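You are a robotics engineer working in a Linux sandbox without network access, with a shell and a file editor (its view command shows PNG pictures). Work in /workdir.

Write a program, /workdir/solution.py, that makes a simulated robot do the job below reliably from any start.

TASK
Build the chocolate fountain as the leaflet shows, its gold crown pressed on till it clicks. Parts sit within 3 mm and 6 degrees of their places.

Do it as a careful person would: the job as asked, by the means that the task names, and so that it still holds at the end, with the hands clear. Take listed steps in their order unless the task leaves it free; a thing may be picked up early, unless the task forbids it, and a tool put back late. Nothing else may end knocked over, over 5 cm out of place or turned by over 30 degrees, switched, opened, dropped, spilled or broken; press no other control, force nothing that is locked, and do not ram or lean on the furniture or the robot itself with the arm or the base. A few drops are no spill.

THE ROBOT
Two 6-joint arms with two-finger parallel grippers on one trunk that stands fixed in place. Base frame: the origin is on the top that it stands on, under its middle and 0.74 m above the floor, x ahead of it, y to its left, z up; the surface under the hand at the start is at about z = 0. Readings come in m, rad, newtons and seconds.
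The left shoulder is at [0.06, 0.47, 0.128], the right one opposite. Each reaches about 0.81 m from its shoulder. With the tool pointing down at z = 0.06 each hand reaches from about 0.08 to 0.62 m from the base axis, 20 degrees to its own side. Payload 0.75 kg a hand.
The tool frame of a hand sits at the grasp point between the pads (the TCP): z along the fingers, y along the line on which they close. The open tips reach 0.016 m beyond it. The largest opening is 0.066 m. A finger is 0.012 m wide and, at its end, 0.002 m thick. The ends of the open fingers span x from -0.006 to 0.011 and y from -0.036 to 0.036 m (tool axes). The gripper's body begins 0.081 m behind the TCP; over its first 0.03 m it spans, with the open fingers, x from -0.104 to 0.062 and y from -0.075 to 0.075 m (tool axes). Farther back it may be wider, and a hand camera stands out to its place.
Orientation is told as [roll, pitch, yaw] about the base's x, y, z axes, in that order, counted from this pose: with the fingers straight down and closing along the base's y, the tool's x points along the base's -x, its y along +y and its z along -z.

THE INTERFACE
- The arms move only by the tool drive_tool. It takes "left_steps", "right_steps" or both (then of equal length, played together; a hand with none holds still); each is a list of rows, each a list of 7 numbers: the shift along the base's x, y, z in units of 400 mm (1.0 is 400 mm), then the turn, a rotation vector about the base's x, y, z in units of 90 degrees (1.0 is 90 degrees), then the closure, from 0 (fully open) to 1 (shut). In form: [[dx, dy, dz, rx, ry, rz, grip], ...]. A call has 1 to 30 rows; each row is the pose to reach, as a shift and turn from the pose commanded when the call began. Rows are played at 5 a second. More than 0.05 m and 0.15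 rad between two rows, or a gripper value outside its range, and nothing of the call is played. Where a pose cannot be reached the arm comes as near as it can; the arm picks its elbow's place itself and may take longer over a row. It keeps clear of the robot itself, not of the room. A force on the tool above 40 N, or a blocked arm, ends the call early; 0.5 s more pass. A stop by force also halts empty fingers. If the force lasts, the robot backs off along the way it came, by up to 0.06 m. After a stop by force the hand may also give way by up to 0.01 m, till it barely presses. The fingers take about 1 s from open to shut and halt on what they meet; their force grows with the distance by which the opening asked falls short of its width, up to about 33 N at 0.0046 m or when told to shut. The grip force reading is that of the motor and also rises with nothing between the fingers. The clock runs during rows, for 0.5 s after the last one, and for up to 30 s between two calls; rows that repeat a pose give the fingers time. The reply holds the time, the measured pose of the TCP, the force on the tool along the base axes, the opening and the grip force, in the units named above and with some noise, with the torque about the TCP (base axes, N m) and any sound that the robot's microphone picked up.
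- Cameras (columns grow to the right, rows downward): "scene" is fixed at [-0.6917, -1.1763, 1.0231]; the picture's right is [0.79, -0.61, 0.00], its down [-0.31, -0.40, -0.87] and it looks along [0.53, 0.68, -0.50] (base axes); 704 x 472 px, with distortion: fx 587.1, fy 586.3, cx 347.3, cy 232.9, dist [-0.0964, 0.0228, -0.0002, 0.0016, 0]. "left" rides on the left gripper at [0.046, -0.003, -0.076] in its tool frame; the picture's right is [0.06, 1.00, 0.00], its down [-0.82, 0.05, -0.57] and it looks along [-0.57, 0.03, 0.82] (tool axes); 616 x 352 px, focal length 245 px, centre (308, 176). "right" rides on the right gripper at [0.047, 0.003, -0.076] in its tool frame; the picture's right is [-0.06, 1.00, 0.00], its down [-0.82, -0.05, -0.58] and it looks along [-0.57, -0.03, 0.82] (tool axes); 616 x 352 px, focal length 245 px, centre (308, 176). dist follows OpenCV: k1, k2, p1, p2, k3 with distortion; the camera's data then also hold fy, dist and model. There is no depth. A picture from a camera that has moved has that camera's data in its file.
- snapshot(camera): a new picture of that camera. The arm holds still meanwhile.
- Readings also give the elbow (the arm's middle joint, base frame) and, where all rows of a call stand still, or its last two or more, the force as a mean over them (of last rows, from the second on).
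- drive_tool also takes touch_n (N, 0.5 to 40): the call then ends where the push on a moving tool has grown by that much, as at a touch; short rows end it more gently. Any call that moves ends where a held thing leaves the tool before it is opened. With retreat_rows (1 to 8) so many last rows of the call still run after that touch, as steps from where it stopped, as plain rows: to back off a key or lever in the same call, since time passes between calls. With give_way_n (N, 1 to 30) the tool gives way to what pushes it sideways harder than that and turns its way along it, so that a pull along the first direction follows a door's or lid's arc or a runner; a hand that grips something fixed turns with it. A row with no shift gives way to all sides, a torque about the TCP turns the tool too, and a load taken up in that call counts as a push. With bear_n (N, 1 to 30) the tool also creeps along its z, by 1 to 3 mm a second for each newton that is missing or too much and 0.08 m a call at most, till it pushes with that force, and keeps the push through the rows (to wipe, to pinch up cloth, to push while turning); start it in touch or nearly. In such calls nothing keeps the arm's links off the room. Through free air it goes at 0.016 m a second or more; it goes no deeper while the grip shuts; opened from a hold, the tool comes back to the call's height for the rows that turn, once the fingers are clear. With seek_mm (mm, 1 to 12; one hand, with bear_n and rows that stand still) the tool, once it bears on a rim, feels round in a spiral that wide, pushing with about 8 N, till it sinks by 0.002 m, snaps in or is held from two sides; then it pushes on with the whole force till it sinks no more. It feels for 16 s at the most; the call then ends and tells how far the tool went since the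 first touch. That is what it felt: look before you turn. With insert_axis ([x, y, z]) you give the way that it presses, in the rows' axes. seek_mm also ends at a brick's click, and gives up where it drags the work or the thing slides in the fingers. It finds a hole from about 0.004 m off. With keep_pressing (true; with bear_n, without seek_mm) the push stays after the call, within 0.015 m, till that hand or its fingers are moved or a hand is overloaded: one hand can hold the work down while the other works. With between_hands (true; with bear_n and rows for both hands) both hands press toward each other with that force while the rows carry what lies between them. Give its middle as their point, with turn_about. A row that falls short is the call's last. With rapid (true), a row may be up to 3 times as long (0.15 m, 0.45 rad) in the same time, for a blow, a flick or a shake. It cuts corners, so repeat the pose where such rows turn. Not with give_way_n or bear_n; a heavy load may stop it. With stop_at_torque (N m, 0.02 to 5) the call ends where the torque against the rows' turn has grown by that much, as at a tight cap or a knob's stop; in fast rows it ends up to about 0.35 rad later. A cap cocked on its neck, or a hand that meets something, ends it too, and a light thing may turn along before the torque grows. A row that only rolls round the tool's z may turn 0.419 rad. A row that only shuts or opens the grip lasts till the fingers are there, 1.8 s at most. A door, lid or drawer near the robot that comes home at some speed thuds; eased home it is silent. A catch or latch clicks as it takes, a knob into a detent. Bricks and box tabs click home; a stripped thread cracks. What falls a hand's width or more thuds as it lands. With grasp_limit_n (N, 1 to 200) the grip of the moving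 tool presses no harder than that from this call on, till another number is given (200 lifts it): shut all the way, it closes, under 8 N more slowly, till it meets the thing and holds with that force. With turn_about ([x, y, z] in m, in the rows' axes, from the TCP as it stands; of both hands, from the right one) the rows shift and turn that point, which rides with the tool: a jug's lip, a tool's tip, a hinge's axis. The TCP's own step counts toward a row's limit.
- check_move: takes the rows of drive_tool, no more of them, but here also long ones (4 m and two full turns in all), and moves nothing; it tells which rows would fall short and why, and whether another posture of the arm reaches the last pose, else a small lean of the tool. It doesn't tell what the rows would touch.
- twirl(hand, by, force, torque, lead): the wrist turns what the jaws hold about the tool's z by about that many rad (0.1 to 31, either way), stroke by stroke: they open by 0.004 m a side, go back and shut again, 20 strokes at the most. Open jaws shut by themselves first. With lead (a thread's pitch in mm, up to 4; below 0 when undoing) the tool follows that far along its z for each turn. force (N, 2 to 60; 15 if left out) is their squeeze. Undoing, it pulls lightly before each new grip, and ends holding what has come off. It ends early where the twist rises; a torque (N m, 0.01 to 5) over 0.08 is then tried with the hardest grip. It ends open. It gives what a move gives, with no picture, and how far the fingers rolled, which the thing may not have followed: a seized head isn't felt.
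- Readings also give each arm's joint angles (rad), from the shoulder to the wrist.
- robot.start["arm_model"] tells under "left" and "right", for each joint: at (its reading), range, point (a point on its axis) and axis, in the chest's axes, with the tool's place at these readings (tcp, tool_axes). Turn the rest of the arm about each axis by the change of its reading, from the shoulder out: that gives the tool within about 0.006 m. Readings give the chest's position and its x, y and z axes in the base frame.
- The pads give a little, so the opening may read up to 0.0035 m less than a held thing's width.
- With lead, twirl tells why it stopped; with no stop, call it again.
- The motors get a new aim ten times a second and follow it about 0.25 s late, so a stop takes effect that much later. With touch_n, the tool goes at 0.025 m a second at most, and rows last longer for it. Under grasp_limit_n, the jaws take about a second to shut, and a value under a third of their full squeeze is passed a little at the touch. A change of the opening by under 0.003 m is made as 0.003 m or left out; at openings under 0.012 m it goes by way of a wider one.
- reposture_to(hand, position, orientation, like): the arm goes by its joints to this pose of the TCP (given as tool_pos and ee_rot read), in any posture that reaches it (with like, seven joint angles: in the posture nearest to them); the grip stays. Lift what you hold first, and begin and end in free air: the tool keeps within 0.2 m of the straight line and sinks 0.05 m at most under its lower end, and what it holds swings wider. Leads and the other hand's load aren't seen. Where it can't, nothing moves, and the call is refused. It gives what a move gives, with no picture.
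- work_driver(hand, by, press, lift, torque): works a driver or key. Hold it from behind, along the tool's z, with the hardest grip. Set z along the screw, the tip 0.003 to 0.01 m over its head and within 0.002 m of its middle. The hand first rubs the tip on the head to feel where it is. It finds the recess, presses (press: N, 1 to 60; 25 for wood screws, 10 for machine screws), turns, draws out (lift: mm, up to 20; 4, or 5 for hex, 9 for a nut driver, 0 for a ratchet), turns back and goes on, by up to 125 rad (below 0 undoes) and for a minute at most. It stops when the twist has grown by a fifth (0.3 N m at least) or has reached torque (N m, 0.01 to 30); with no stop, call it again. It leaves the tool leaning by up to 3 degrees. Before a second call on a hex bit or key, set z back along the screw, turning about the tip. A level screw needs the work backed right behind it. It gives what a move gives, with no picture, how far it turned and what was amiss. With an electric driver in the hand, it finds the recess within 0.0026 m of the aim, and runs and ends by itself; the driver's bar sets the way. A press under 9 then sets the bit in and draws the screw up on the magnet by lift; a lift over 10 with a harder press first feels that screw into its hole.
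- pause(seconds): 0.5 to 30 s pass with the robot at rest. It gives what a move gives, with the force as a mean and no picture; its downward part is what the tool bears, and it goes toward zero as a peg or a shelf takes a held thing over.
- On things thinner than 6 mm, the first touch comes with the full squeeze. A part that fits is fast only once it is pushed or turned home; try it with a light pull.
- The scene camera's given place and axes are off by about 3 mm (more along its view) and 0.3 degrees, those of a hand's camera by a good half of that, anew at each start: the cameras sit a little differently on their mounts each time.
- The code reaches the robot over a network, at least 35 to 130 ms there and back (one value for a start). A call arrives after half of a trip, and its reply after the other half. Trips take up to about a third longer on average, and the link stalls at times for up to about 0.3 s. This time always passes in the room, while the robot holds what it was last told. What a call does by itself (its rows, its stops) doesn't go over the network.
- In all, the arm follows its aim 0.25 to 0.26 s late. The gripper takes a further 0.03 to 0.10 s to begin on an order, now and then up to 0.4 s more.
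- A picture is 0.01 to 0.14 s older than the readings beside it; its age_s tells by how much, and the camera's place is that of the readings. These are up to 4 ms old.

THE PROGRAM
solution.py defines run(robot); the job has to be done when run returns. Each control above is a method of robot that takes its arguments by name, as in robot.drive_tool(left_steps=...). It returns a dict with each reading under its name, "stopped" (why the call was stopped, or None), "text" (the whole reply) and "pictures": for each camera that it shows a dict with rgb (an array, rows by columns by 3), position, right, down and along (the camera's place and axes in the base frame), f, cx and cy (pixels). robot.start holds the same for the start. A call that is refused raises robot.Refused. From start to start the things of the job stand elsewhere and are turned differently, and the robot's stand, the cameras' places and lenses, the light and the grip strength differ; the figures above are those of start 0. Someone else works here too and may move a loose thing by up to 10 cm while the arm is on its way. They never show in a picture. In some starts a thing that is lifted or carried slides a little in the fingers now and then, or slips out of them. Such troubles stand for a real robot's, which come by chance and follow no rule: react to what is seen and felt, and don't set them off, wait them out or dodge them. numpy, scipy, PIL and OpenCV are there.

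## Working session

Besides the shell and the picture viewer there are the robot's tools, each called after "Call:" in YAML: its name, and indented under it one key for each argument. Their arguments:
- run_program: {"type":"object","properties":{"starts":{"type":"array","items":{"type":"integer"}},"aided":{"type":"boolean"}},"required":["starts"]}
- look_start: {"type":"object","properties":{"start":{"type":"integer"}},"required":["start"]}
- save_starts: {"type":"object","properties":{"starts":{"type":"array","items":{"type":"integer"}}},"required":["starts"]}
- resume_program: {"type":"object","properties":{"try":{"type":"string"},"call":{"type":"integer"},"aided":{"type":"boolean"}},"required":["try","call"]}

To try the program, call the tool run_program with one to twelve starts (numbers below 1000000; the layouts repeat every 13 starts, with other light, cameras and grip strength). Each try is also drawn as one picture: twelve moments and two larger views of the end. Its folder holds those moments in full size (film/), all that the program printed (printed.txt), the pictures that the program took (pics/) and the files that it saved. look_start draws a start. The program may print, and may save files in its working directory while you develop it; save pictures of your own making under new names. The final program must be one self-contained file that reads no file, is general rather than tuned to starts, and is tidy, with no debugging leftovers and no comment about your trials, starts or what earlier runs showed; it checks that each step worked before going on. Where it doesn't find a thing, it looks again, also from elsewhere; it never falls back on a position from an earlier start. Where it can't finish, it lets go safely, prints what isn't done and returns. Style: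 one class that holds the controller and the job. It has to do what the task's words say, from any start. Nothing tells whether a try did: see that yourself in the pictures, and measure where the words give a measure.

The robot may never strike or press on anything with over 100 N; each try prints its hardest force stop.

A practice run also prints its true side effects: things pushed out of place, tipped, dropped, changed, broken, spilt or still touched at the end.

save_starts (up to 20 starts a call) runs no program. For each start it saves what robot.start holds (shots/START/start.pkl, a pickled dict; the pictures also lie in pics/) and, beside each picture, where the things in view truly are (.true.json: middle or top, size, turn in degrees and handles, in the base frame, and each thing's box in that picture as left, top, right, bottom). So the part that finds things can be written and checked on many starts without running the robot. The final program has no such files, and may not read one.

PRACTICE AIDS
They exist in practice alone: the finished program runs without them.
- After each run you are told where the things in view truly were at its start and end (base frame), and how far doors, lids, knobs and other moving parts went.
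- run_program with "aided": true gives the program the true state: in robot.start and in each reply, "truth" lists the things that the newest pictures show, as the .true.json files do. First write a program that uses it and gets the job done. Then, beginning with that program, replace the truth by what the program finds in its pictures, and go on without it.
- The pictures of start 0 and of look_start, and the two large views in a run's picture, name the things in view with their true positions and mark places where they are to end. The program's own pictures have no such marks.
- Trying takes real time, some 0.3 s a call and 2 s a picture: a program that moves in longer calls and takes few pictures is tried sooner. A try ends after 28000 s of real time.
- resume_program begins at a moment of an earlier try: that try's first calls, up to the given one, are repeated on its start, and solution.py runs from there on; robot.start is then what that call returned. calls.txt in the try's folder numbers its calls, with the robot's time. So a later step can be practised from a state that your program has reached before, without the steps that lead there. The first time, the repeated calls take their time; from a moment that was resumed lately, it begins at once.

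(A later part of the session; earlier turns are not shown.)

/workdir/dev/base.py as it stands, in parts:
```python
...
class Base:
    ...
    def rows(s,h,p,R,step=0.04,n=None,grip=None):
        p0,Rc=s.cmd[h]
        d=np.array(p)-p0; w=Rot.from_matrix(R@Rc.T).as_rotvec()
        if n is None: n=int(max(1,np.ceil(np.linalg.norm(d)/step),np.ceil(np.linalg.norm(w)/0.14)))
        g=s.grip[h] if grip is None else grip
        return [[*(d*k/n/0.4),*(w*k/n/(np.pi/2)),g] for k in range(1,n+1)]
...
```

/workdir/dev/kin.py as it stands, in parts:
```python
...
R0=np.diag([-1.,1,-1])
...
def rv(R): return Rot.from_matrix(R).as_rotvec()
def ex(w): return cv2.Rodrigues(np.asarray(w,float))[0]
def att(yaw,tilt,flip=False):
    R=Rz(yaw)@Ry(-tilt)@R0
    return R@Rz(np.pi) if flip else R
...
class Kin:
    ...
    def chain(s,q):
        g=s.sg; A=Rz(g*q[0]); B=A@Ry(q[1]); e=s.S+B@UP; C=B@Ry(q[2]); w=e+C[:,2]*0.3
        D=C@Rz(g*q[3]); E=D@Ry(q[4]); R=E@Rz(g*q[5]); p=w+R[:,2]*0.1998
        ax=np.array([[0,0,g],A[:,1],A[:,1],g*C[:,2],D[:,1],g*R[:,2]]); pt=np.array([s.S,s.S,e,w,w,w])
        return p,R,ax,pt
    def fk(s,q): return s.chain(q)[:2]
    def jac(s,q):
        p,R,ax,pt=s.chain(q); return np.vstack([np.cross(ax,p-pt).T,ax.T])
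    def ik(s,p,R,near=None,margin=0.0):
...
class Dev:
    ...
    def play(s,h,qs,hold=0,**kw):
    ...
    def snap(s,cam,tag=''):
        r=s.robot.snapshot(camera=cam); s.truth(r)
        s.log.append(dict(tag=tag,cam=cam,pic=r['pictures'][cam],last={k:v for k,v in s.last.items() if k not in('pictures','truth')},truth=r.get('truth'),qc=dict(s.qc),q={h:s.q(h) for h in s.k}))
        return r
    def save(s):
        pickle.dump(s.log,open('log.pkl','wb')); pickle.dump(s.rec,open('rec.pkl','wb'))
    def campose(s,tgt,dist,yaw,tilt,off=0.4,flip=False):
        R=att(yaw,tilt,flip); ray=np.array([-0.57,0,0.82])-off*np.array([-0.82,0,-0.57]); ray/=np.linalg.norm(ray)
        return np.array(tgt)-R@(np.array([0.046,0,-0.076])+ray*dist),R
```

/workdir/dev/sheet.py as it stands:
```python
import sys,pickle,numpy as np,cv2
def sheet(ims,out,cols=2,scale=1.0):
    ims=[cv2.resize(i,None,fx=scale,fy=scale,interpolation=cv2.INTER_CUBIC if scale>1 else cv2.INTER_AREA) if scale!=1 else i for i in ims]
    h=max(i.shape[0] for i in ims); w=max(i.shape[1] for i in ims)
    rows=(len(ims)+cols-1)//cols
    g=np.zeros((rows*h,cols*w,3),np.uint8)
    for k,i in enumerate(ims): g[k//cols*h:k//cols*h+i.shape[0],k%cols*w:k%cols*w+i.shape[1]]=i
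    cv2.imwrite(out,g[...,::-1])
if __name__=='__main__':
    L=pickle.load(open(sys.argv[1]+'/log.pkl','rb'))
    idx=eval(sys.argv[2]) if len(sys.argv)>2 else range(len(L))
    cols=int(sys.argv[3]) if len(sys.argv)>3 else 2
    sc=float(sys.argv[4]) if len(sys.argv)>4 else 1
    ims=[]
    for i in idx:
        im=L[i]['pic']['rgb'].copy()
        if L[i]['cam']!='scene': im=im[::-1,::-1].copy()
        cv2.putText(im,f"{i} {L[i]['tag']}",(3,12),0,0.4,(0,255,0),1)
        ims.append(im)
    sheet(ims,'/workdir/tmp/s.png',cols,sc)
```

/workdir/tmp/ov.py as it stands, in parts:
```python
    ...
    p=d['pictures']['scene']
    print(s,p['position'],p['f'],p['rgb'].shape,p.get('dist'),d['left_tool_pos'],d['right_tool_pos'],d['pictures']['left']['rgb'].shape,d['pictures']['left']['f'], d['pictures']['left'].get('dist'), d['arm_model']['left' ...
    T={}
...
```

Call:
run_program:
  starts: [7,8]
  aided: true

```text
start 7: the program ran to its end; ended at 148 s after 140 calls; force stops 0; side effects: none; picture: runs/006_start7/film.png
truly, at the start (base frame, m): fountain basin middle [0.312, 0.203, 0.018], turned -6.0 degrees; auger middle [0.236, 0.399, 0.093], turned -60.0 degrees; fountain column middle [0.388, 0.398, 0.078], turned 93.0 degrees; large fountain tier middle [0.288, -0.178, 0.017], turned 93.0 degrees; medium fountain tier middle [0.106, -0.274, 0.016], turned -49.0 degrees; small fountain tier middle [0.553, -0.232, 0.014], turned -13.0 degrees; auger guide middle [0.572, -0.362, 0.017], turned 146.0 degrees; fountain crown middle [0.438, -0.204, 0.013], turned -161.0 degrees; fountain base middle [0.375, 0.0, 0.058], turned -90.0 degrees; fountain leaflet middle [0.606, 0.107, 0.133], turned -90.0 degrees; auger holder middle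 [0.236, 0.399, 0.017], turned -60.0 degrees
truly, at the end (base frame, m): fountain basin middle [0.312, 0.203, 0.018], turned -6.0 degrees; auger middle [0.236, 0.399, 0.093], turned -60.0 degrees; fountain column middle [0.388, 0.398, 0.078], turned 93.0 degrees; large fountain tier middle [0.288, -0.178, 0.017], turned 93.0 degrees; medium fountain tier middle [0.106, -0.274, 0.016], turned -49.0 degrees; small fountain tier middle [0.553, -0.232, 0.014], turned -13.0 degrees; auger guide middle [0.572, -0.362, 0.017], turned 146.0 degrees; fountain crown middle [0.438, -0.204, 0.013], turned -161.0 degrees; auger holder middle [0.236, 0.399, 0.017], turned -60.0 degrees; rose bush middle [0.265, 0.61, 0.033], turned -90.0 degrees; rose bush middle [0.33, 0.61, 0.033], turned -90.0 degrees; podium middle [0.405, 0.61, 0.023], turned -90.0 degrees

start 8: the program ran to its end; ended at 150 s after 140 calls; force stops 0; side effects: none; picture: runs/006_start8/film.png
truly, at the start (base frame, m): fountain basin middle [0.242, 0.292, 0.018], turned -74.0 degrees; auger middle [0.341, 0.49, 0.093], turned -101.0 degrees; fountain column middle [0.412, 0.324, 0.078], turned 123.0 degrees; medium fountain tier middle [0.293, -0.391, 0.016], turned -43.0 degrees; small fountain tier middle [0.507, -0.103, 0.014], turned -141.0 degrees; auger guide middle [0.347, -0.12, 0.017], turned -127.0 degrees; fountain crown middle [0.533, -0.28, 0.013], turned 76.0 degrees; fountain base middle [0.325, 0.05, 0.058], turned -90.0 degrees; fountain leaflet middle [0.577, 0.23, 0.133], turned -92.0 degrees; auger holder middle [0.341, 0.49, 0.017], turned -101.0 degrees
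truly, at the end (base frame, m): fountain basin middle [0.242, 0.292, 0.018], turned -74.0 degrees; auger middle [0.341, 0.49, 0.093], turned -101.0 degrees; fountain column middle [0.412, 0.324, 0.078], turned 123.0 degrees; large fountain tier middle [0.192, -0.18, 0.017], turned 177.0 degrees; medium fountain tier middle [0.293, -0.391, 0.016], turned -43.0 degrees; small fountain tier middle [0.507, -0.103, 0.014], turned -141.0 degrees; auger guide middle [0.347, -0.12, 0.017], turned -127.0 degrees; fountain crown middle [0.533, -0.28, 0.013], turned 76.0 degrees; auger holder middle [0.341, 0.49, 0.017], turned -101.0 degrees; fountain leaflet middle [0.577, 0.23, 0.133], turned -92.0 degrees; fountain base middle [0.325, 0.05, 0.058], turned -90.0 degrees
```

```bash
cd /workdir; cat > tmp/fr.py <<'E'
import sys; sys.path.insert(0,'dev')
from kin import *
for s in (7,8):
  rec=pickle.load(open(f'runs/006_start{s}/rec.pkl','rb'))
  for h in ('left','right'):
    k=Kin(h); rows=[r for r in rec if r['h']==h]
    E=np.array([r['qc']-r['q'] for r in rows]); T=np.array([-k.jac(r['q']).T@r['F'] for r in rows]); 
    print(s,h)
    for j in range(6):
        a=np.polyfit(E[:,j],T[:,j],1); res=T[:,j]-np.polyval(a,E[:,j])
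        mv=np.array([r['q'][j]-r['qb'][j] for r in rows]); 
        sg=np.array([np.sign(r['path'][-1][j]-[x[j] for x in np.vstack([r['qcb'],r['path']]) if abs(x[j]-r['path'][-1][j])>1e-9][-1]) for r in rows])
        big=np.abs(mv)>0.08
        print(' j',j,'kp %.1f off %.3f res %.3f'%(a[0],a[1],res.std()),' e+ %.4f±%.4f  e- %.4f±%.4f'%(E[big&(sg>0),j].mean(),E[big&(sg>0),j].std(),E[big&(sg<0),j].mean(),E[big&(sg<0),j].std()))
    if s==7 and h=='left':
        for r in rows[:16]: print(r['q'],r['qc']-r['q'],np.sign(r['q']-r['qb']))
E
python3 tmp/fr.py; python3 dev/sheet.py runs/006_start7 "range(0,68,6)" 3 0.8
```

```text
7 left
 j 0 kp -41.1 off 0.172 res 0.620  e+ 0.0057±0.0036  e- 0.0072±0.0041
 j 1 kp 0.6 off -0.645 res 1.244  e+ 0.0064±0.0115  e- -0.0200±0.0097
 j 2 kp 62.5 off -0.747 res 3.083  e+ 0.0088±0.0129  e- -0.0013±0.0185
 j 3 kp 4.8 off 0.114 res 0.253  e+ -0.0172±0.0104  e- -0.0179±0.0073
 j 4 kp 14.4 off -0.382 res 2.277  e+ -0.0075±0.0166  e- -0.0144±0.0151
 j 5 kp 1.0 off -0.015 res 0.044  e+ 0.0157±0.0082  e- 0.0094±0.0126
[ 0.728  -0.5172  1.7147 -0.188   1.7137  0.6763] [ 0.0137 -0.0234  0.039  -0.0147 -0.0121  0.016 ] [-1. -1.  1. -1. -1. -1.]
[ 0.6373  0.2127  1.5713  0.6102  1.103  -1.2169] [ 0.0083 -0.0009  0.0072 -0.0089 -0.0421 -0.0018] [-1.  1. -1.  1. -1. -1.]
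[ 1.0234  0.5615  0.8573 -0.0475  1.6002  0.4424] [ 0.0049  0.0124 -0.0151 -0.0106  0.0049  0.0038] [ 1.  1. -1. -1.  1.  1.]
[ 0.969   0.7449  0.5931  0.0194  1.7851 -0.1438] [ 0.0048  0.0047 -0.0043 -0.0159 -0.0055  0.0024] [-1.  1. -1.  1.  1. -1.]
[ 0.8838  0.3284  1.1684  0.1497  1.3822 -0.4112] [ 0.006  -0.0379  0.0215 -0.0193 -0.0285  0.0048] [-1. -1.  1.  1. -1. -1.]
[ 1.1269  0.1089  1.504  -0.1697  1.1999  0.4882] [ 0.0094 -0.0185  0.0036 -0.0193 -0.0062  0.021 ] [ 1. -1.  1. -1. -1.  1.]
[ 1.1353  0.161   1.4751 -0.2535  1.1076  0.6046] [ 0.0037  0.0193 -0.0137 -0.0157 -0.0062  0.0152] [ 1.  1. -1. -1. -1.  1.]
[ 1.1367  0.1646  1.467  -0.2537  1.0978  0.6083] [ 0.0023  0.0157 -0.0055 -0.0155  0.0036  0.0114] [ 1.  1. -1. -1. -1.  1.]
[ 1.1359  0.1818  1.4637 -0.2571  1.1085  0.6052] [ 0.0031 -0.0015 -0.0022 -0.0121 -0.0072  0.0146] [-1.  1. -1. -1.  1. -1.]
[ 1.1965  0.1797  1.509  -0.3137  1.1137  0.7918] [ 0.0019  0.0015 -0.0007 -0.0089  0.007   0.0125] [ 1. -1.  1. -1.  1.  1.]
[0.9795 0.1843 1.365  0.0096 1.2482 0.0106] [ 0.0059 -0.0118 -0.0014 -0.0165 -0.0046  0.0087] [-1.  1. -1.  1.  1. -1.]
[ 1.1367  0.2367  1.544  -0.3678  0.9135  0.7578] [ 0.0082  0.019  -0.0071 -0.0203  0.0065  0.0239] [ 1.  1.  1. -1. -1.  1.]
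[1.0027 0.7235 0.6175 0.0039 1.7854 0.4485] [ 0.001   0.0185 -0.0276 -0.0085  0.0148 -0.0029] [-1.  1. -1.  1.  1. -1.]
[ 1.3929  0.0197  1.9118 -0.7927  0.8742  1.3282] [ 0.0012 -0.0085 -0.0021 -0.0075 -0.      0.0141] [ 1. -1.  1. -1. -1.  1.]
[ 0.9094  0.0055  1.7227  0.1102  1.0044 -0.222 ] [ 0.0053 -0.0171 -0.0041 -0.0206 -0.0106  0.016 ] [-1. -1. -1.  1.  1. -1.]
[ 0.9    -0.0098  1.7021  0.1262  1.0101 -0.2353] [ 0.0147 -0.0018  0.0166 -0.0366 -0.0163  0.0294] [-1. -1. -1.  1.  1. -1.]
7 right
 j 0 kp 45.1 off -0.373 res 0.502  e+ 0.0057±0.0044  e- 0.0037±0.0035
 j 1 kp -52.9 off -0.771 res 1.466  e+ 0.0134±0.0079  e- -0.0247±0.0092
 j 2 kp 171.2 off 1.687 res 3.465  e+ 0.0040±0.0127  e- -0.0230±0.0158
 j 3 kp 5.1 off 0.105 res 0.247  e+ -0.0157±0.0091  e- -0.0125±0.0090
 j 4 kp -83.2 off -0.193 res 3.025  e+ 0.0087±0.0133  e- -0.0091±0.0146
 j 5 kp 0.7 off -0.011 res 0.049  e+ 0.0117±0.0084  e- 0.0041±0.0099
8 left
 j 0 kp -6.7 off 0.103 res 0.400  e+ 0.0049±0.0038  e- 0.0064±0.0032
 j 1 kp -11.0 off -0.531 res 1.092  e+ 0.0076±0.0068  e- -0.0210±0.0071
 j 2 kp 171.9 off -0.463 res 2.482  e+ 0.0120±0.0084  e- -0.0060±0.0108
 j 3 kp 2.2 off 0.040 res 0.231  e+ -0.0141±0.0068  e- -0.0134±0.0057
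 j 4 kp -53.2 off -0.600 res 1.915  e+ -0.0031±0.0104  e- -0.0141±0.0105
 j 5 kp 1.4 off -0.015 res 0.040  e+ 0.0154±0.0067  e- 0.0073±0.0075
8 right
 j 0 kp 14.3 off -0.332 res 0.586  e+ 0.0070±0.0030  e- 0.0047±0.0075
 j 1 kp -36.9 off -0.753 res 1.311  e+ 0.0039±0.0081  e- -0.0184±0.0059
 j 2 kp 48.8 off -0.313 res 3.908  e+ 0.0085±0.0150  e- 0.0057±0.0116
 j 3 kp 2.7 off 0.127 res 0.252  e+ -0.0209±0.0060  e- -0.0180±0.0100
 j 4 kp 48.1 off 0.740 res 2.647  e+ -0.0186±0.0132  e- -0.0136±0.0181
 j 5 kp 0.1 off 0.002 res 0.044  e+ 0.0166±0.0110  e- 0.0106±0.0086
```

View /workdir/tmp/s.png

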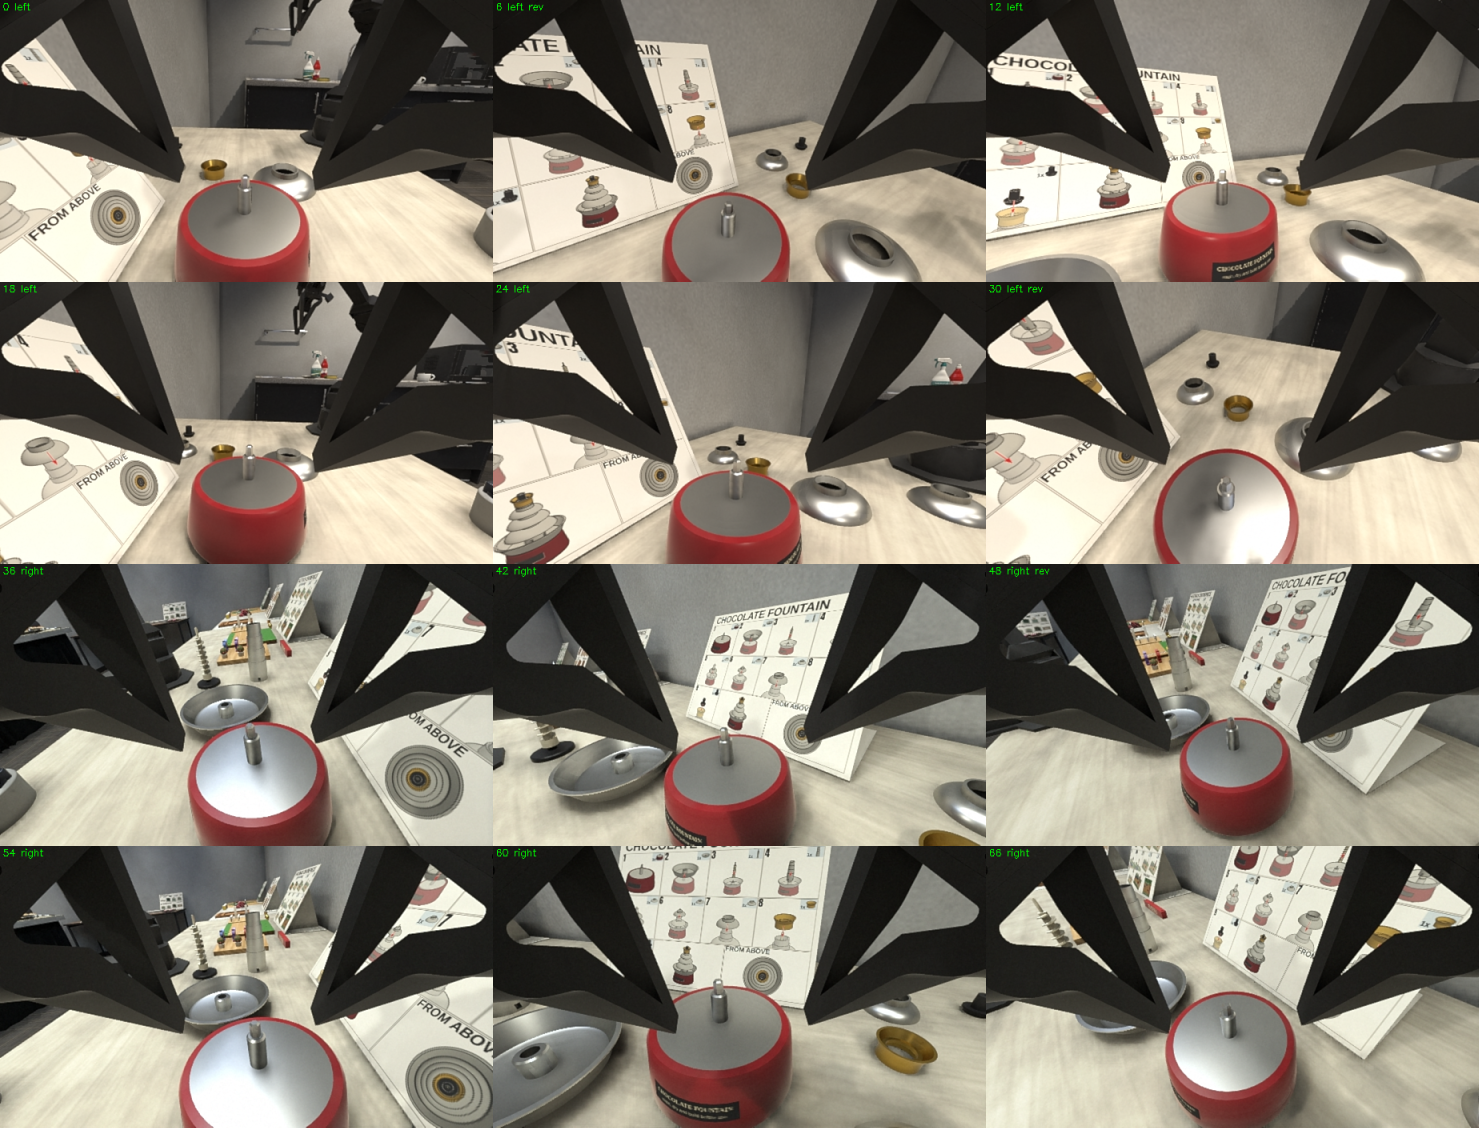

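```bash
cd /workdir; cat > dev/vis.py <<'E'
from kin import *
from scipy.ndimage import map_coordinates
class View:
    def __init__(s,pic,mask=None):
        s.rgb=pic['rgb']; s.R=Rot.from_matrix(np.array([pic['right'],pic['down'],pic['along']]).T).as_matrix(); s.c=np.array(pic['position'],float)
        s.f=pic['f']; s.cx=pic['cx']-0.5; s.cy=pic['cy']-0.5
        s.img=cv2.GaussianBlur(s.rgb.astype(np.float32),(0,0),0.6); s.H,s.W=s.rgb.shape[:2]
        s.ok=np.ones((s.H,s.W),bool) if mask is None else ~mask
        s.ok[:3]=s.ok[-3:]=False; s.ok[:,:3]=s.ok[:,-3:]=False
        gx=cv2.Sobel(s.img,cv2.CV_32F,1,0)/8; gy=cv2.Sobel(s.img,cv2.CV_32F,0,1)/8
        xx=(gx*gx).mean(2); yy=(gy*gy).mean(2); xy=(gx*gy).mean(2); n=xx+yy+5.**2
        s.AB=np.dstack([(xx-yy)/n,2*xy/n])*s.ok[...,None]
    def proj(s,X):
        Y=(X-s.c)@s.R; z=np.maximum(Y[...,2:],1e-3)
        return Y[...,:2]/z*s.f+[s.cx,s.cy]
    def inside(s,u):
        i=np.round(u).astype(int); g=(i[:,0]>=0)&(i[:,0]<s.W)&(i[:,1]>=0)&(i[:,1]<s.H)
        g[g]=s.ok[i[g,1],i[g,0]]; return g
    def edges(s,u,n,reach,floor=2.5):
        t=np.arange(-reach-1,reach+1.01,0.5); P=(u[:,None]+n[:,None]*t[None,:,None]).astype(np.float32)
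        tg=np.c_[-n[:,1],n[:,0]].astype(np.float32)[:,None]
        I=sum(cv2.remap(s.img,(P+k*tg)[...,0],(P+k*tg)[...,1],cv2.INTER_CUBIC,borderMode=cv2.BORDER_REPLICATE) for k in(-1,0,1))/3
        g=np.sqrt(((I[:,2:]-I[:,:-2])**2).mean(2)); t=t[2:-2]
        a,b,c=g[:,:-2],g[:,1:-1],g[:,2:]
        pk=(b>=a)&(b>c)&(b>floor)
        sc=np.where(pk,b/(b+8)*np.exp(-0.5*(t/(0.8*reach))**2),0); j=sc.argmax(1); i=np.arange(len(u))
        a,b,c=a[i,j],b[i,j],c[i,j]
        d=t[j]+0.25*(a-c)/np.minimum(a-2*b+c,-1e-6)
        return d,np.where(pk[i,j],b*b/(b*b+6.**2),0)
def fingermask(rgb):
    d=(cv2.GaussianBlur(rgb.max(2),(0,0),1)<75).astype(np.uint8)
    return d
class Lathe:
    """profile rows: r, z (mm), flag: 1 crease circle, 0 smooth"""
    def __init__(s,prof):
        s.set(prof)
    def set(s,prof):
        a=np.array(prof,float); s.r=a[:,0]*1e-3; s.z=a[:,1]*1e-3; s.flag=a[:,2]
        dr=np.diff(s.r); dz=np.diff(s.z); L=np.hypot(dr,dz); s.L=L; s.nr=dz/L; s.nz=-dr/L
    def points(s,c,step):
        """c: camera in part frame. returns params (vertex index, fraction, angle, kind)"""
        rho=np.hypot(c[0],c[1]); pc=np.arctan2(c[1],c[0]); out=[]; n=len(s.r)
        face=lambda j,i,ph: s.nr[j]*(rho*np.cos(ph-pc)-s.r[i])+s.nz[j]*(c[2]-s.z[i])>0
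        for i in range(n):
            if s.r[i]<1e-4 or s.flag[i]<0: continue
            m=max(12,int(2*np.pi*s.r[i]/step)); ph=np.arange(m)*2*np.pi/m
            f0=face((i-1)%(n-1),i,ph); f1=face(i%(n-1),i,ph)
            keep=(f0|f1) if s.flag[i]>0 else f0^f1
            out.append(np.c_[np.full(m,i),np.zeros(m),ph,np.zeros(m)][keep])
        for j in range(n-1):
            if s.nr[j]<0.05 or (s.flag[j]<0 and s.flag[j+1]<0): continue
            k=(s.nr[j]*s.r[j]-s.nz[j]*(c[2]-s.z[j]))/(s.nr[j]*rho+1e-12)
            if abs(k)>=1: continue
            m=max(1,int(s.L[j]/step)); t=(np.arange(m)+0.5)/m
            for sg in(1,-1): out.append(np.c_[np.full(m,j),t,np.full(m,pc+sg*np.arccos(k)),np.ones(m)])
        return np.vstack(out)
    def xyz(s,P):
        i=P[:,0].astype(int); j=np.minimum(i+1,len(s.r)-1); t=P[:,1]; co,si=np.cos(P[:,2]),np.sin(P[:,2])
        r=s.r[i]*(1-t)+s.r[j]*t; z=s.z[i]*(1-t)+s.z[j]*t
        dr=s.r[j]-s.r[i]; T=np.where(P[:,3:4]>0,np.c_[dr*co,dr*si,s.z[j]-s.z[i]],np.c_[-si,co,0*si])
        return np.c_[r*co,r*si,z],T/np.linalg.norm(T,axis=1,keepdims=True)
    def hides(s,X,c,eps=0.0012,shrink=0.00025):
        D=c-X; L=np.linalg.norm(D,axis=1,keepdims=True); D=D/L; hit=np.zeros(len(X),bool)
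        x,y,z=X.T; dx,dy,dz=D.T; L=L[:,0]
        with np.errstate(all='ignore'):
          for j in range(len(s.r)-1):
            r0,r1=s.r[j:j+2]-shrink*s.nr[j]; z0,z1=s.z[j:j+2]-shrink*s.nz[j]
            if abs(z1-z0)<1e-6:
                t=(z0-z)/dz; r=np.hypot(x+t*dx,y+t*dy); hit|=(t>eps)&(t<L)&(r>min(r0,r1)+shrink)&(r<max(r0,r1)-shrink)
            else:
                b=(r1-r0)/(z1-z0); a=r0+b*(z-z0); A=dx*dx+dy*dy-(b*dz)**2; B=x*dx+y*dy-a*b*dz; C=x*x+y*y-a*a
                q=np.sqrt(B*B-A*C)
                for t in((-B+q)/A,(-B-q)/A):
                    zz=z+t*dz; hit|=(t>eps)&(t<L)&(zz>min(z0,z1))&(zz<max(z0,z1))
        return hit
def sample(v,bodies,k,px=3.0):
    m,p,R=bodies[k]; c=(v.c-p)@R
    P=m.points(c,px*np.linalg.norm(c-[0,0,m.z.mean()])/v.f); X,T=m.xyz(P); W=X@R.T+p
    u=v.proj(W); g=v.inside(u)&((W-v.c)@v.R[:,2]>0.015)
    P,W,T,u=P[g],W[g],T[g],u[g]; g=np.ones(len(P),bool)
    for m2,p2,R2 in bodies: g&=~m2.hides((W-p2)@R2,(v.c-p2)@R2)
    P,W,T,u=P[g],W[g],T[g],u[g]
    t=v.proj(W+1e-4*T@R.T)-u; l=np.linalg.norm(t,axis=1,keepdims=True)+1e-12; t/=l
    return P,W,u,np.c_[-t[:,1],t[:,0]]
def coarse(v,u,n,reach,blur=1.5):
    AB=cv2.GaussianBlur(v.AB,(0,0),blur); AB=cv2.copyMakeBorder(AB,reach,reach,reach,reach,0)
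    i=np.round(u).astype(int); lo=i.min(0); hi=i.max(0); K=np.zeros((hi[1]-lo[1]+1,hi[0]-lo[0]+1,2),np.float32)
    np.add.at(K,(i[:,1]-lo[1],i[:,0]-lo[0]),np.c_[n[:,0]**2-n[:,1]**2,2*n[:,0]*n[:,1]])
    S=cv2.matchTemplate(np.ascontiguousarray(AB[lo[1]:hi[1]+2*reach+1,lo[0]:hi[0]+2*reach+1]).astype(np.float32),K,cv2.TM_CCORR)/len(u)
    y,x=np.unravel_index(S.argmax(),S.shape); return np.array([x-reach,y-reach]),S.max()
def turn_to(v,u0,u1):
    a,b=[v.R@np.r_[(u-[v.cx,v.cy])/v.f,1] for u in(u0,u1)]; a/=np.linalg.norm(a); b/=np.linalg.norm(b)
    v.R=ex(np.cross(b,a))@v.R
def fitcam(v,bodies,reaches=(6,6,4,3,2,1.5,1.5),sp=0.02,sr=0.1):
    c0,Rr=v.c.copy(),v.R.copy()
    for reach in reaches:
        S=[sample(v,bodies,k) for k in range(len(bodies))]; W=np.vstack([x[1] for x in S]); u=np.vstack([x[2] for x in S]); n=np.vstack([x[3] for x in S])
        d,w=v.edges(u,n,reach); tgt=u+n*d[:,None]
        for it in range(4):
            Y=(W-v.c)@v.R; e=((tgt-v.proj(W))*n).sum(1)
            G=(np.c_[n,-(n*Y[:,:2]).sum(1)/Y[:,2]]*v.f/Y[:,2:])@v.R.T
            J=np.c_[-G,np.cross(G,W-v.c)]; ww=w/(1+(e/(0.25*reach))**2)
            Pr=np.diag([1/sp**2]*3+[1/sr**2]*3); x0=np.r_[c0-v.c,rv(Rr@v.R.T)]
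            H=J.T@(J*ww[:,None])+Pr
            x=np.linalg.solve(H,J.T@(ww*e)+Pr@x0); v.c=v.c+x[:3]; v.R=ex(x[3:])@v.R
    v.H6=H
    return (w*(np.abs(e)<0.7)).mean()
def draw(v,bodies,sc=2,flip=True,box=None):
    im=cv2.resize(v.rgb,None,fx=sc,fy=sc,interpolation=cv2.INTER_CUBIC); U=[]
    for k in range(len(bodies)):
        P,W,u,n=sample(v,bodies,k,4.0); U.append(u)
        for a in (u+0.5)*sc-0.5: cv2.circle(im,tuple(int(x) for x in np.round(a*8)),6,(0,255,0),-1,cv2.LINE_AA,3)
    if box is not None:
        U=np.vstack(U); m=((U.min(0)+U.max(0))/2*sc).astype(int); b=box*sc//2
        im=cv2.copyMakeBorder(im,b,b,b,b,0)[m[1]:m[1]+2*b,m[0]:m[0]+2*b]
    return np.ascontiguousarray(im[::-1,::-1]) if flip else im
E
cat > tmp/fm.py <<'E'
import sys; sys.path.insert(0,'dev')
from vis import *
from sheet import sheet
ims=[]
for run in ('006_start7','006_start8'):
  L=pickle.load(open(f'runs/{run}/log.pkl','rb'))
  for h in('left','right'):
    A=np.array([l['pic']['rgb'].max(2) for l in L if l['cam']==h]); m=np.percentile(A,90,axis=0)<100
    np.save(f'tmp/mask_{run}_{h}.npy',m); ims.append(np.dstack([m*255]*3).astype(np.uint8))
    cs,_=cv2.findContours(m.astype(np.uint8),cv2.RETR_LIST,cv2.CHAIN_APPROX_NONE)
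    print(run,h,[cv2.approxPolyDP(c,2,True)[:,0].tolist() for c in cs if len(c)>50])
sheet(ims,'tmp/s1.png',2,0.6)
L=pickle.load(open(f'runs/006_start7/log.pkl','rb'))
base=Lathe([(0,0,0),(80,0,1),(80,8,0),(74,66,0),(70,72,0),(62,72,1),(7.5,72,1),(7.5,102,1),(4.5,103,-1),(4.5,115,-1),(0,115,0)])
ims=[]
for i in (6,12,18,42,48,60):
    l=L[i]; v=View(l['pic'],cv2.dilate(np.load(f'tmp/mask_006_start7_{l["cam"]}.npy').astype(np.uint8),np.ones((7,7)))>0)
    B=[(base,np.array([0.375,0,0]),np.eye(3))]
    P,W,u,n=sample(v,B,0); sh,sc=coarse(v,u,n,40,2.5); turn_to(v,u.mean(0),u.mean(0)+sh)
    print(sh,sc,fitcam(v,B)); ims.append(draw(v,B,3,box=200))
sheet(ims,'tmp/s.png',3)
E
python3 tmp/fm.py
```

```text
006_start7 left [[[439, 187], [445, 187], [510, 236], [598, 247], [611, 257], [614, 270], [538, 329], [504, 267]], [[392, 124], [386, 146], [456, 351], [615, 351], [615, 182], [579, 180]], [[221, 115], [20, 154], [0, 154], [0, 226], [93, 221], [158, 178], [162, 178], [87, 258], [52, 312], [0, 266], [0, 351], [136, 350], [223, 141]]]
006_start7 right [[[172, 191], [110, 271], [78, 330], [7, 274], [9, 263], [22, 252], [104, 241]], [[450, 188], [453, 187], [504, 224], [584, 229], [597, 240], [599, 253], [545, 307], [513, 257]], [[221, 128], [30, 189], [0, 189], [0, 351], [157, 351], [226, 151]], [[388, 118], [385, 142], [469, 350], [615, 351], [615, 157], [579, 160]]]
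006_start8 left [[[436, 188], [439, 187], [495, 231], [566, 238], [577, 248], [579, 258], [520, 311], [492, 260]], [[168, 181], [101, 255], [78, 291], [55, 266], [63, 266], [65, 261], [68, 266], [66, 267], [71, 268], [76, 265], [77, 259], [68, 263], [62, 259], [67, 256], [59, 253], [57, 256], [62, 257], [52, 262], [40, 249], [60, 250], [54, 245], [34, 243], [31, 239], [53, 239], [53, 232], [47, 235], [51, 237], [49, 240], [43, 235], [46, 226], [45, 229], [33, 226], [37, 222], [42, 223], [44, 217], [116, 215], [164, 181]], [[389, 126], [384, 144], [453, 351], [615, 351], [615, 179], [560, 180]], [[226, 116], [49, 154], [0, 150], [0, 351], [143, 349], [228, 142]]]
006_start8 right [[[173, 198], [114, 274], [78, 340], [7, 287], [9, 276], [23, 264], [108, 249]], [[225, 130], [22, 196], [0, 195], [0, 351], [164, 351], [230, 153]], [[394, 120], [390, 143], [476, 350], [615, 351], [615, 281], [565, 324], [525, 263], [458, 191], [521, 233], [601, 240], [615, 244], [615, 169]]]
[ 11 -10] 0.48384354 0.52776843
[16 -5] 0.4533257 0.72734725
[-7 -3] 0.49802858 0.6289286
[11  9] 0.4105063 0.62742543
[-5  9] 0.4009728 0.6085902
[19  3] 0.4025485 0.5190632
```

View /workdir/tmp/s.png

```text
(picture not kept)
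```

```bash
cd /workdir; cat > dev/col.py <<'E'
def handballs(gap=0.066):
    B=[]
    for s in(1,-1):
        for t in np.linspace(0,1,6): B.append([0.002,s*(gap/2+0.002+0.017*t),0.011-0.08*t,0.006+0.018*t])
    for x in(-0.08,-0.04,0,0.04):
        for y in((-0.05,0,0.05) if x>-0.06 else (-0.02,0.02)): B.append([x,y,-0.105,0.028])
    B+=[[0.046,0,-0.076,0.018],[-0.07,0,-0.135,0.035],[0,0,-0.14,0.045],[0,0,-0.17,0.045],[0,0,-0.2,0.045]]
    return np.array(B)
HB=handballs()
def balls(k,q):
    p,R,ax,pt=k.chain(q); t=np.linspace(0,1,8)[:,None]
    return np.vstack([np.c_[HB[:,:3]@R.T+p,HB[:,3]],np.c_[pt[2]+(pt[3]-pt[2])*t,np.full(8,0.04)]])
def clearance(d,h,q,skip=()):
    B=balls(d.k[h],q); X=B[:,:3]; D=[X[:,2]]
    for n,t in d.T.items():
        if n in skip: continue
        c=t['centre']
        if n=='fountain leaflet':
            a=X[:,0]-(c[0]-0.1); D.append(np.maximum.reduce([-a*0.89+X[:,2]*0.45,X[:,2]-0.265,np.abs(X[:,1]-c[1])-0.215])); continue
        r=np.hypot(X[:,0]-c[0],X[:,1]-c[1]); 
        for rad,top in ([(t['size'][0]/2,t['foot_top_z'][1])] if n!='fountain base' else [(0.08,0.075),(0.008,0.115)]):
            D.append(np.hypot(np.maximum(r-rad,0),np.maximum(X[:,2]-top,0)))
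    D.append(np.maximum(0.54-X[:,1],X[:,2]-0.07)); D.append(np.hypot(X[:,0]+0.02,X[:,1])-0.06); D.append(0.74-X[:,0])
    D.append(np.hypot(np.maximum(np.hypot(X[:,0]-0.06,np.abs(X[:,1])-0.47)-0.1,0),np.maximum(X[:,2]-0.13,0)))
    return (np.min(D,0)-B[:,3]).min()
def safe(d,h,q,**kw):
    k=d.k[h]; q0=d.qc[h]
    ok=lambda a,b:all(clearance(d,h,a+(b-a)*t)>0.012 for t in np.linspace(0,1,25)[1:])
    if ok(q0,q): return d.play(h,[q],**kw)
    def lift(x,z):
        y=x.copy()
        while k.fk(y)[0][2]<z and y[1]>-1.2: y[1]-=0.03
        return y
    for z in(0.15,0.22,0.3,0.36):
        a,b=lift(q0,z),lift(q,z)
        if ok(q0,a) and ok(a,b) and ok(b,q): return d.play(h,[a,b,q],**kw)
    return None
def sync(d,h,p,R):
    q=d.k[h].ik(np.array(p),R,d.qc[h]); d.play(h,[q])
    d.last=d.robot.reposture_to(hand=h,position=[float(x) for x in p],orientation=[float(x) for x in Rot.from_matrix(R@R0).as_euler('xyz')],like=[float(x) for x in np.insert(q,2,0)])
    d.qc[h]=q
E
cat > dev/e5.py <<'E'
def run(robot):
    d=Dev(robot); rng=np.random.default_rng(2)
    park={'left':[0.25,0.35,0.33],'right':[0.25,-0.35,0.33]}
    for h in d.k: sync(d,h,park[h],att(0,0.3)); print(d.last['text'][-300:]); print(d.qc[h]-d.q(h))
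    for h in d.k:
        k=d.k[h]
        for name in (('fountain basin','auger','fountain column') if h=='left' else ('large fountain tier','medium fountain tier','small fountain tier','auger guide','fountain crown','fountain base')):
            t=d.T[name]; B=np.array(t['centre']); y0=np.arctan2(B[1]-k.S[1],B[0]-k.S[0]); sz=max(t['size'])
            for tilt in (-0.3,0.0,0.3,0.55,0.8,1.0):
                dist=max(0.115,sz*1.1) if sz<0.14 else sz*1.15
                done=False
                for tr in range(400):
                    tall=name in('auger','fountain column')
                    p,R=d.campose(B,dist+tr*0.0003,y0+rng.uniform(-1.3,1.3),tilt,off=0.2 if tall else 0.33)
                    q=k.ik(p,R,d.qc[h],0.1)
                    if q is None or q[2]<0.5 or abs(q[3])>1.5 or q[4]<0.35 or clearance(d,h,q)<0.016: continue
                    if safe(d,h,q,hold=2) is None: continue
                    d.snap(h,name); done=True; break
                if not done: print('none',name,tilt)
        safe(d,h,k.ik(np.array(park[h]),att(0,0.3),d.qc[h]))
    d.save()
E
cat dev/kin.py dev/col.py dev/e5.py > solution.py
```

```text
(no output)
```

Call:
run_program:
  starts: [10]
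  aided: true

```text
start 10: the program ran to its end; ended at 166 s after 101 calls; force stops 0; side effects: none; picture: runs/007_start10/film.png
truly, at the start (base frame, m): fountain basin middle [0.359, 0.203, 0.018], turned 78.0 degrees; auger middle [0.258, 0.406, 0.093], turned -91.0 degrees; fountain column middle [0.388, 0.39, 0.078], turned -84.0 degrees; large fountain tier middle [0.179, -0.115, 0.017], turned -48.0 degrees; medium fountain tier middle [0.218, -0.321, 0.016], turned 30.0 degrees; small fountain tier middle [0.399, -0.215, 0.014], turned 3.0 degrees; auger guide middle [0.322, -0.501, 0.017], turned 93.0 degrees; fountain crown middle [0.544, -0.377, 0.013], turned -30.0 degrees; fountain base middle [0.375, 0.0, 0.058], turned -90.0 degrees; fountain leaflet middle [0.627, 0.219, 0.133], turned -88.0 degrees; auger holder middle [0.258, 0.406, 0.017], turned -91.0 degrees
truly, at the end (base frame, m): fountain basin middle [0.359, 0.203, 0.018], turned 78.0 degrees; auger middle [0.258, 0.406, 0.093], turned -91.0 degrees; fountain column middle [0.388, 0.39, 0.078], turned -84.0 degrees; large fountain tier middle [0.179, -0.115, 0.017], turned -48.0 degrees; medium fountain tier middle [0.218, -0.321, 0.016], turned 30.0 degrees; small fountain tier middle [0.399, -0.215, 0.014], turned 3.0 degrees; auger guide middle [0.322, -0.501, 0.017], turned 93.0 degrees; fountain crown middle [0.542, -0.374, 0.013], turned -31.0 degrees; auger holder middle [0.258, 0.406, 0.017], turned -91.0 degrees; podium middle [0.405, 0.61, 0.023], turned -90.0 degrees
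1.4]
right_moment: [-0.04, -0.09, -0.03]
right_finger_gap: 0.0659
right_finger_force: 0.2
right_joint angles: [0.702, 0.108, 0.0, 1.388, 0.002, 1.658, 0.702]
right_elbow: [0.1299, -0.4111, 0.4199]
chest position: [-0.0001, -0.0, 0.1279]
chest axes: [[1.0, 0.0, 0.0], [0.0, 1.0, 0.0], [0.0, 0.0, 1.0]]
[-0.0013 -0.0076  0.0029 -0.0016 -0.0046 -0.0004]
.3, 5.8]
right_moment: [0.18, -0.12, 0.1]
right_finger_gap: 0.0659
right_finger_force: 0.0
right_joint angles: [0.744, -0.534, 0.0, 1.754, -0.202, 1.7, 0.693]
right_elbow: [-0.015, -0.5388, 0.417]
chest position: [-0.0001, -0.0, 0.1279]
chest axes: [[1.0, 0.0, 0.0], [0.0, 1.0, 0.0], [0.0, 0.0, 1.0]]
[ 0.0001 -0.0064 -0.0001 -0.0009  0.0017  0.0006]
none fountain crown 1.0
none fountain base -0.3
none fountain base 0.0
none fountain base 0.3
none fountain base 0.55
none fountain base 0.8
none fountain base 1.0
```

```bash
cd /workdir; python3 dev/sheet.py runs/007_start10 "[0,3,5,6,9,10,11,13,16,17]" 3 1.0
```

```text
(no output)
```

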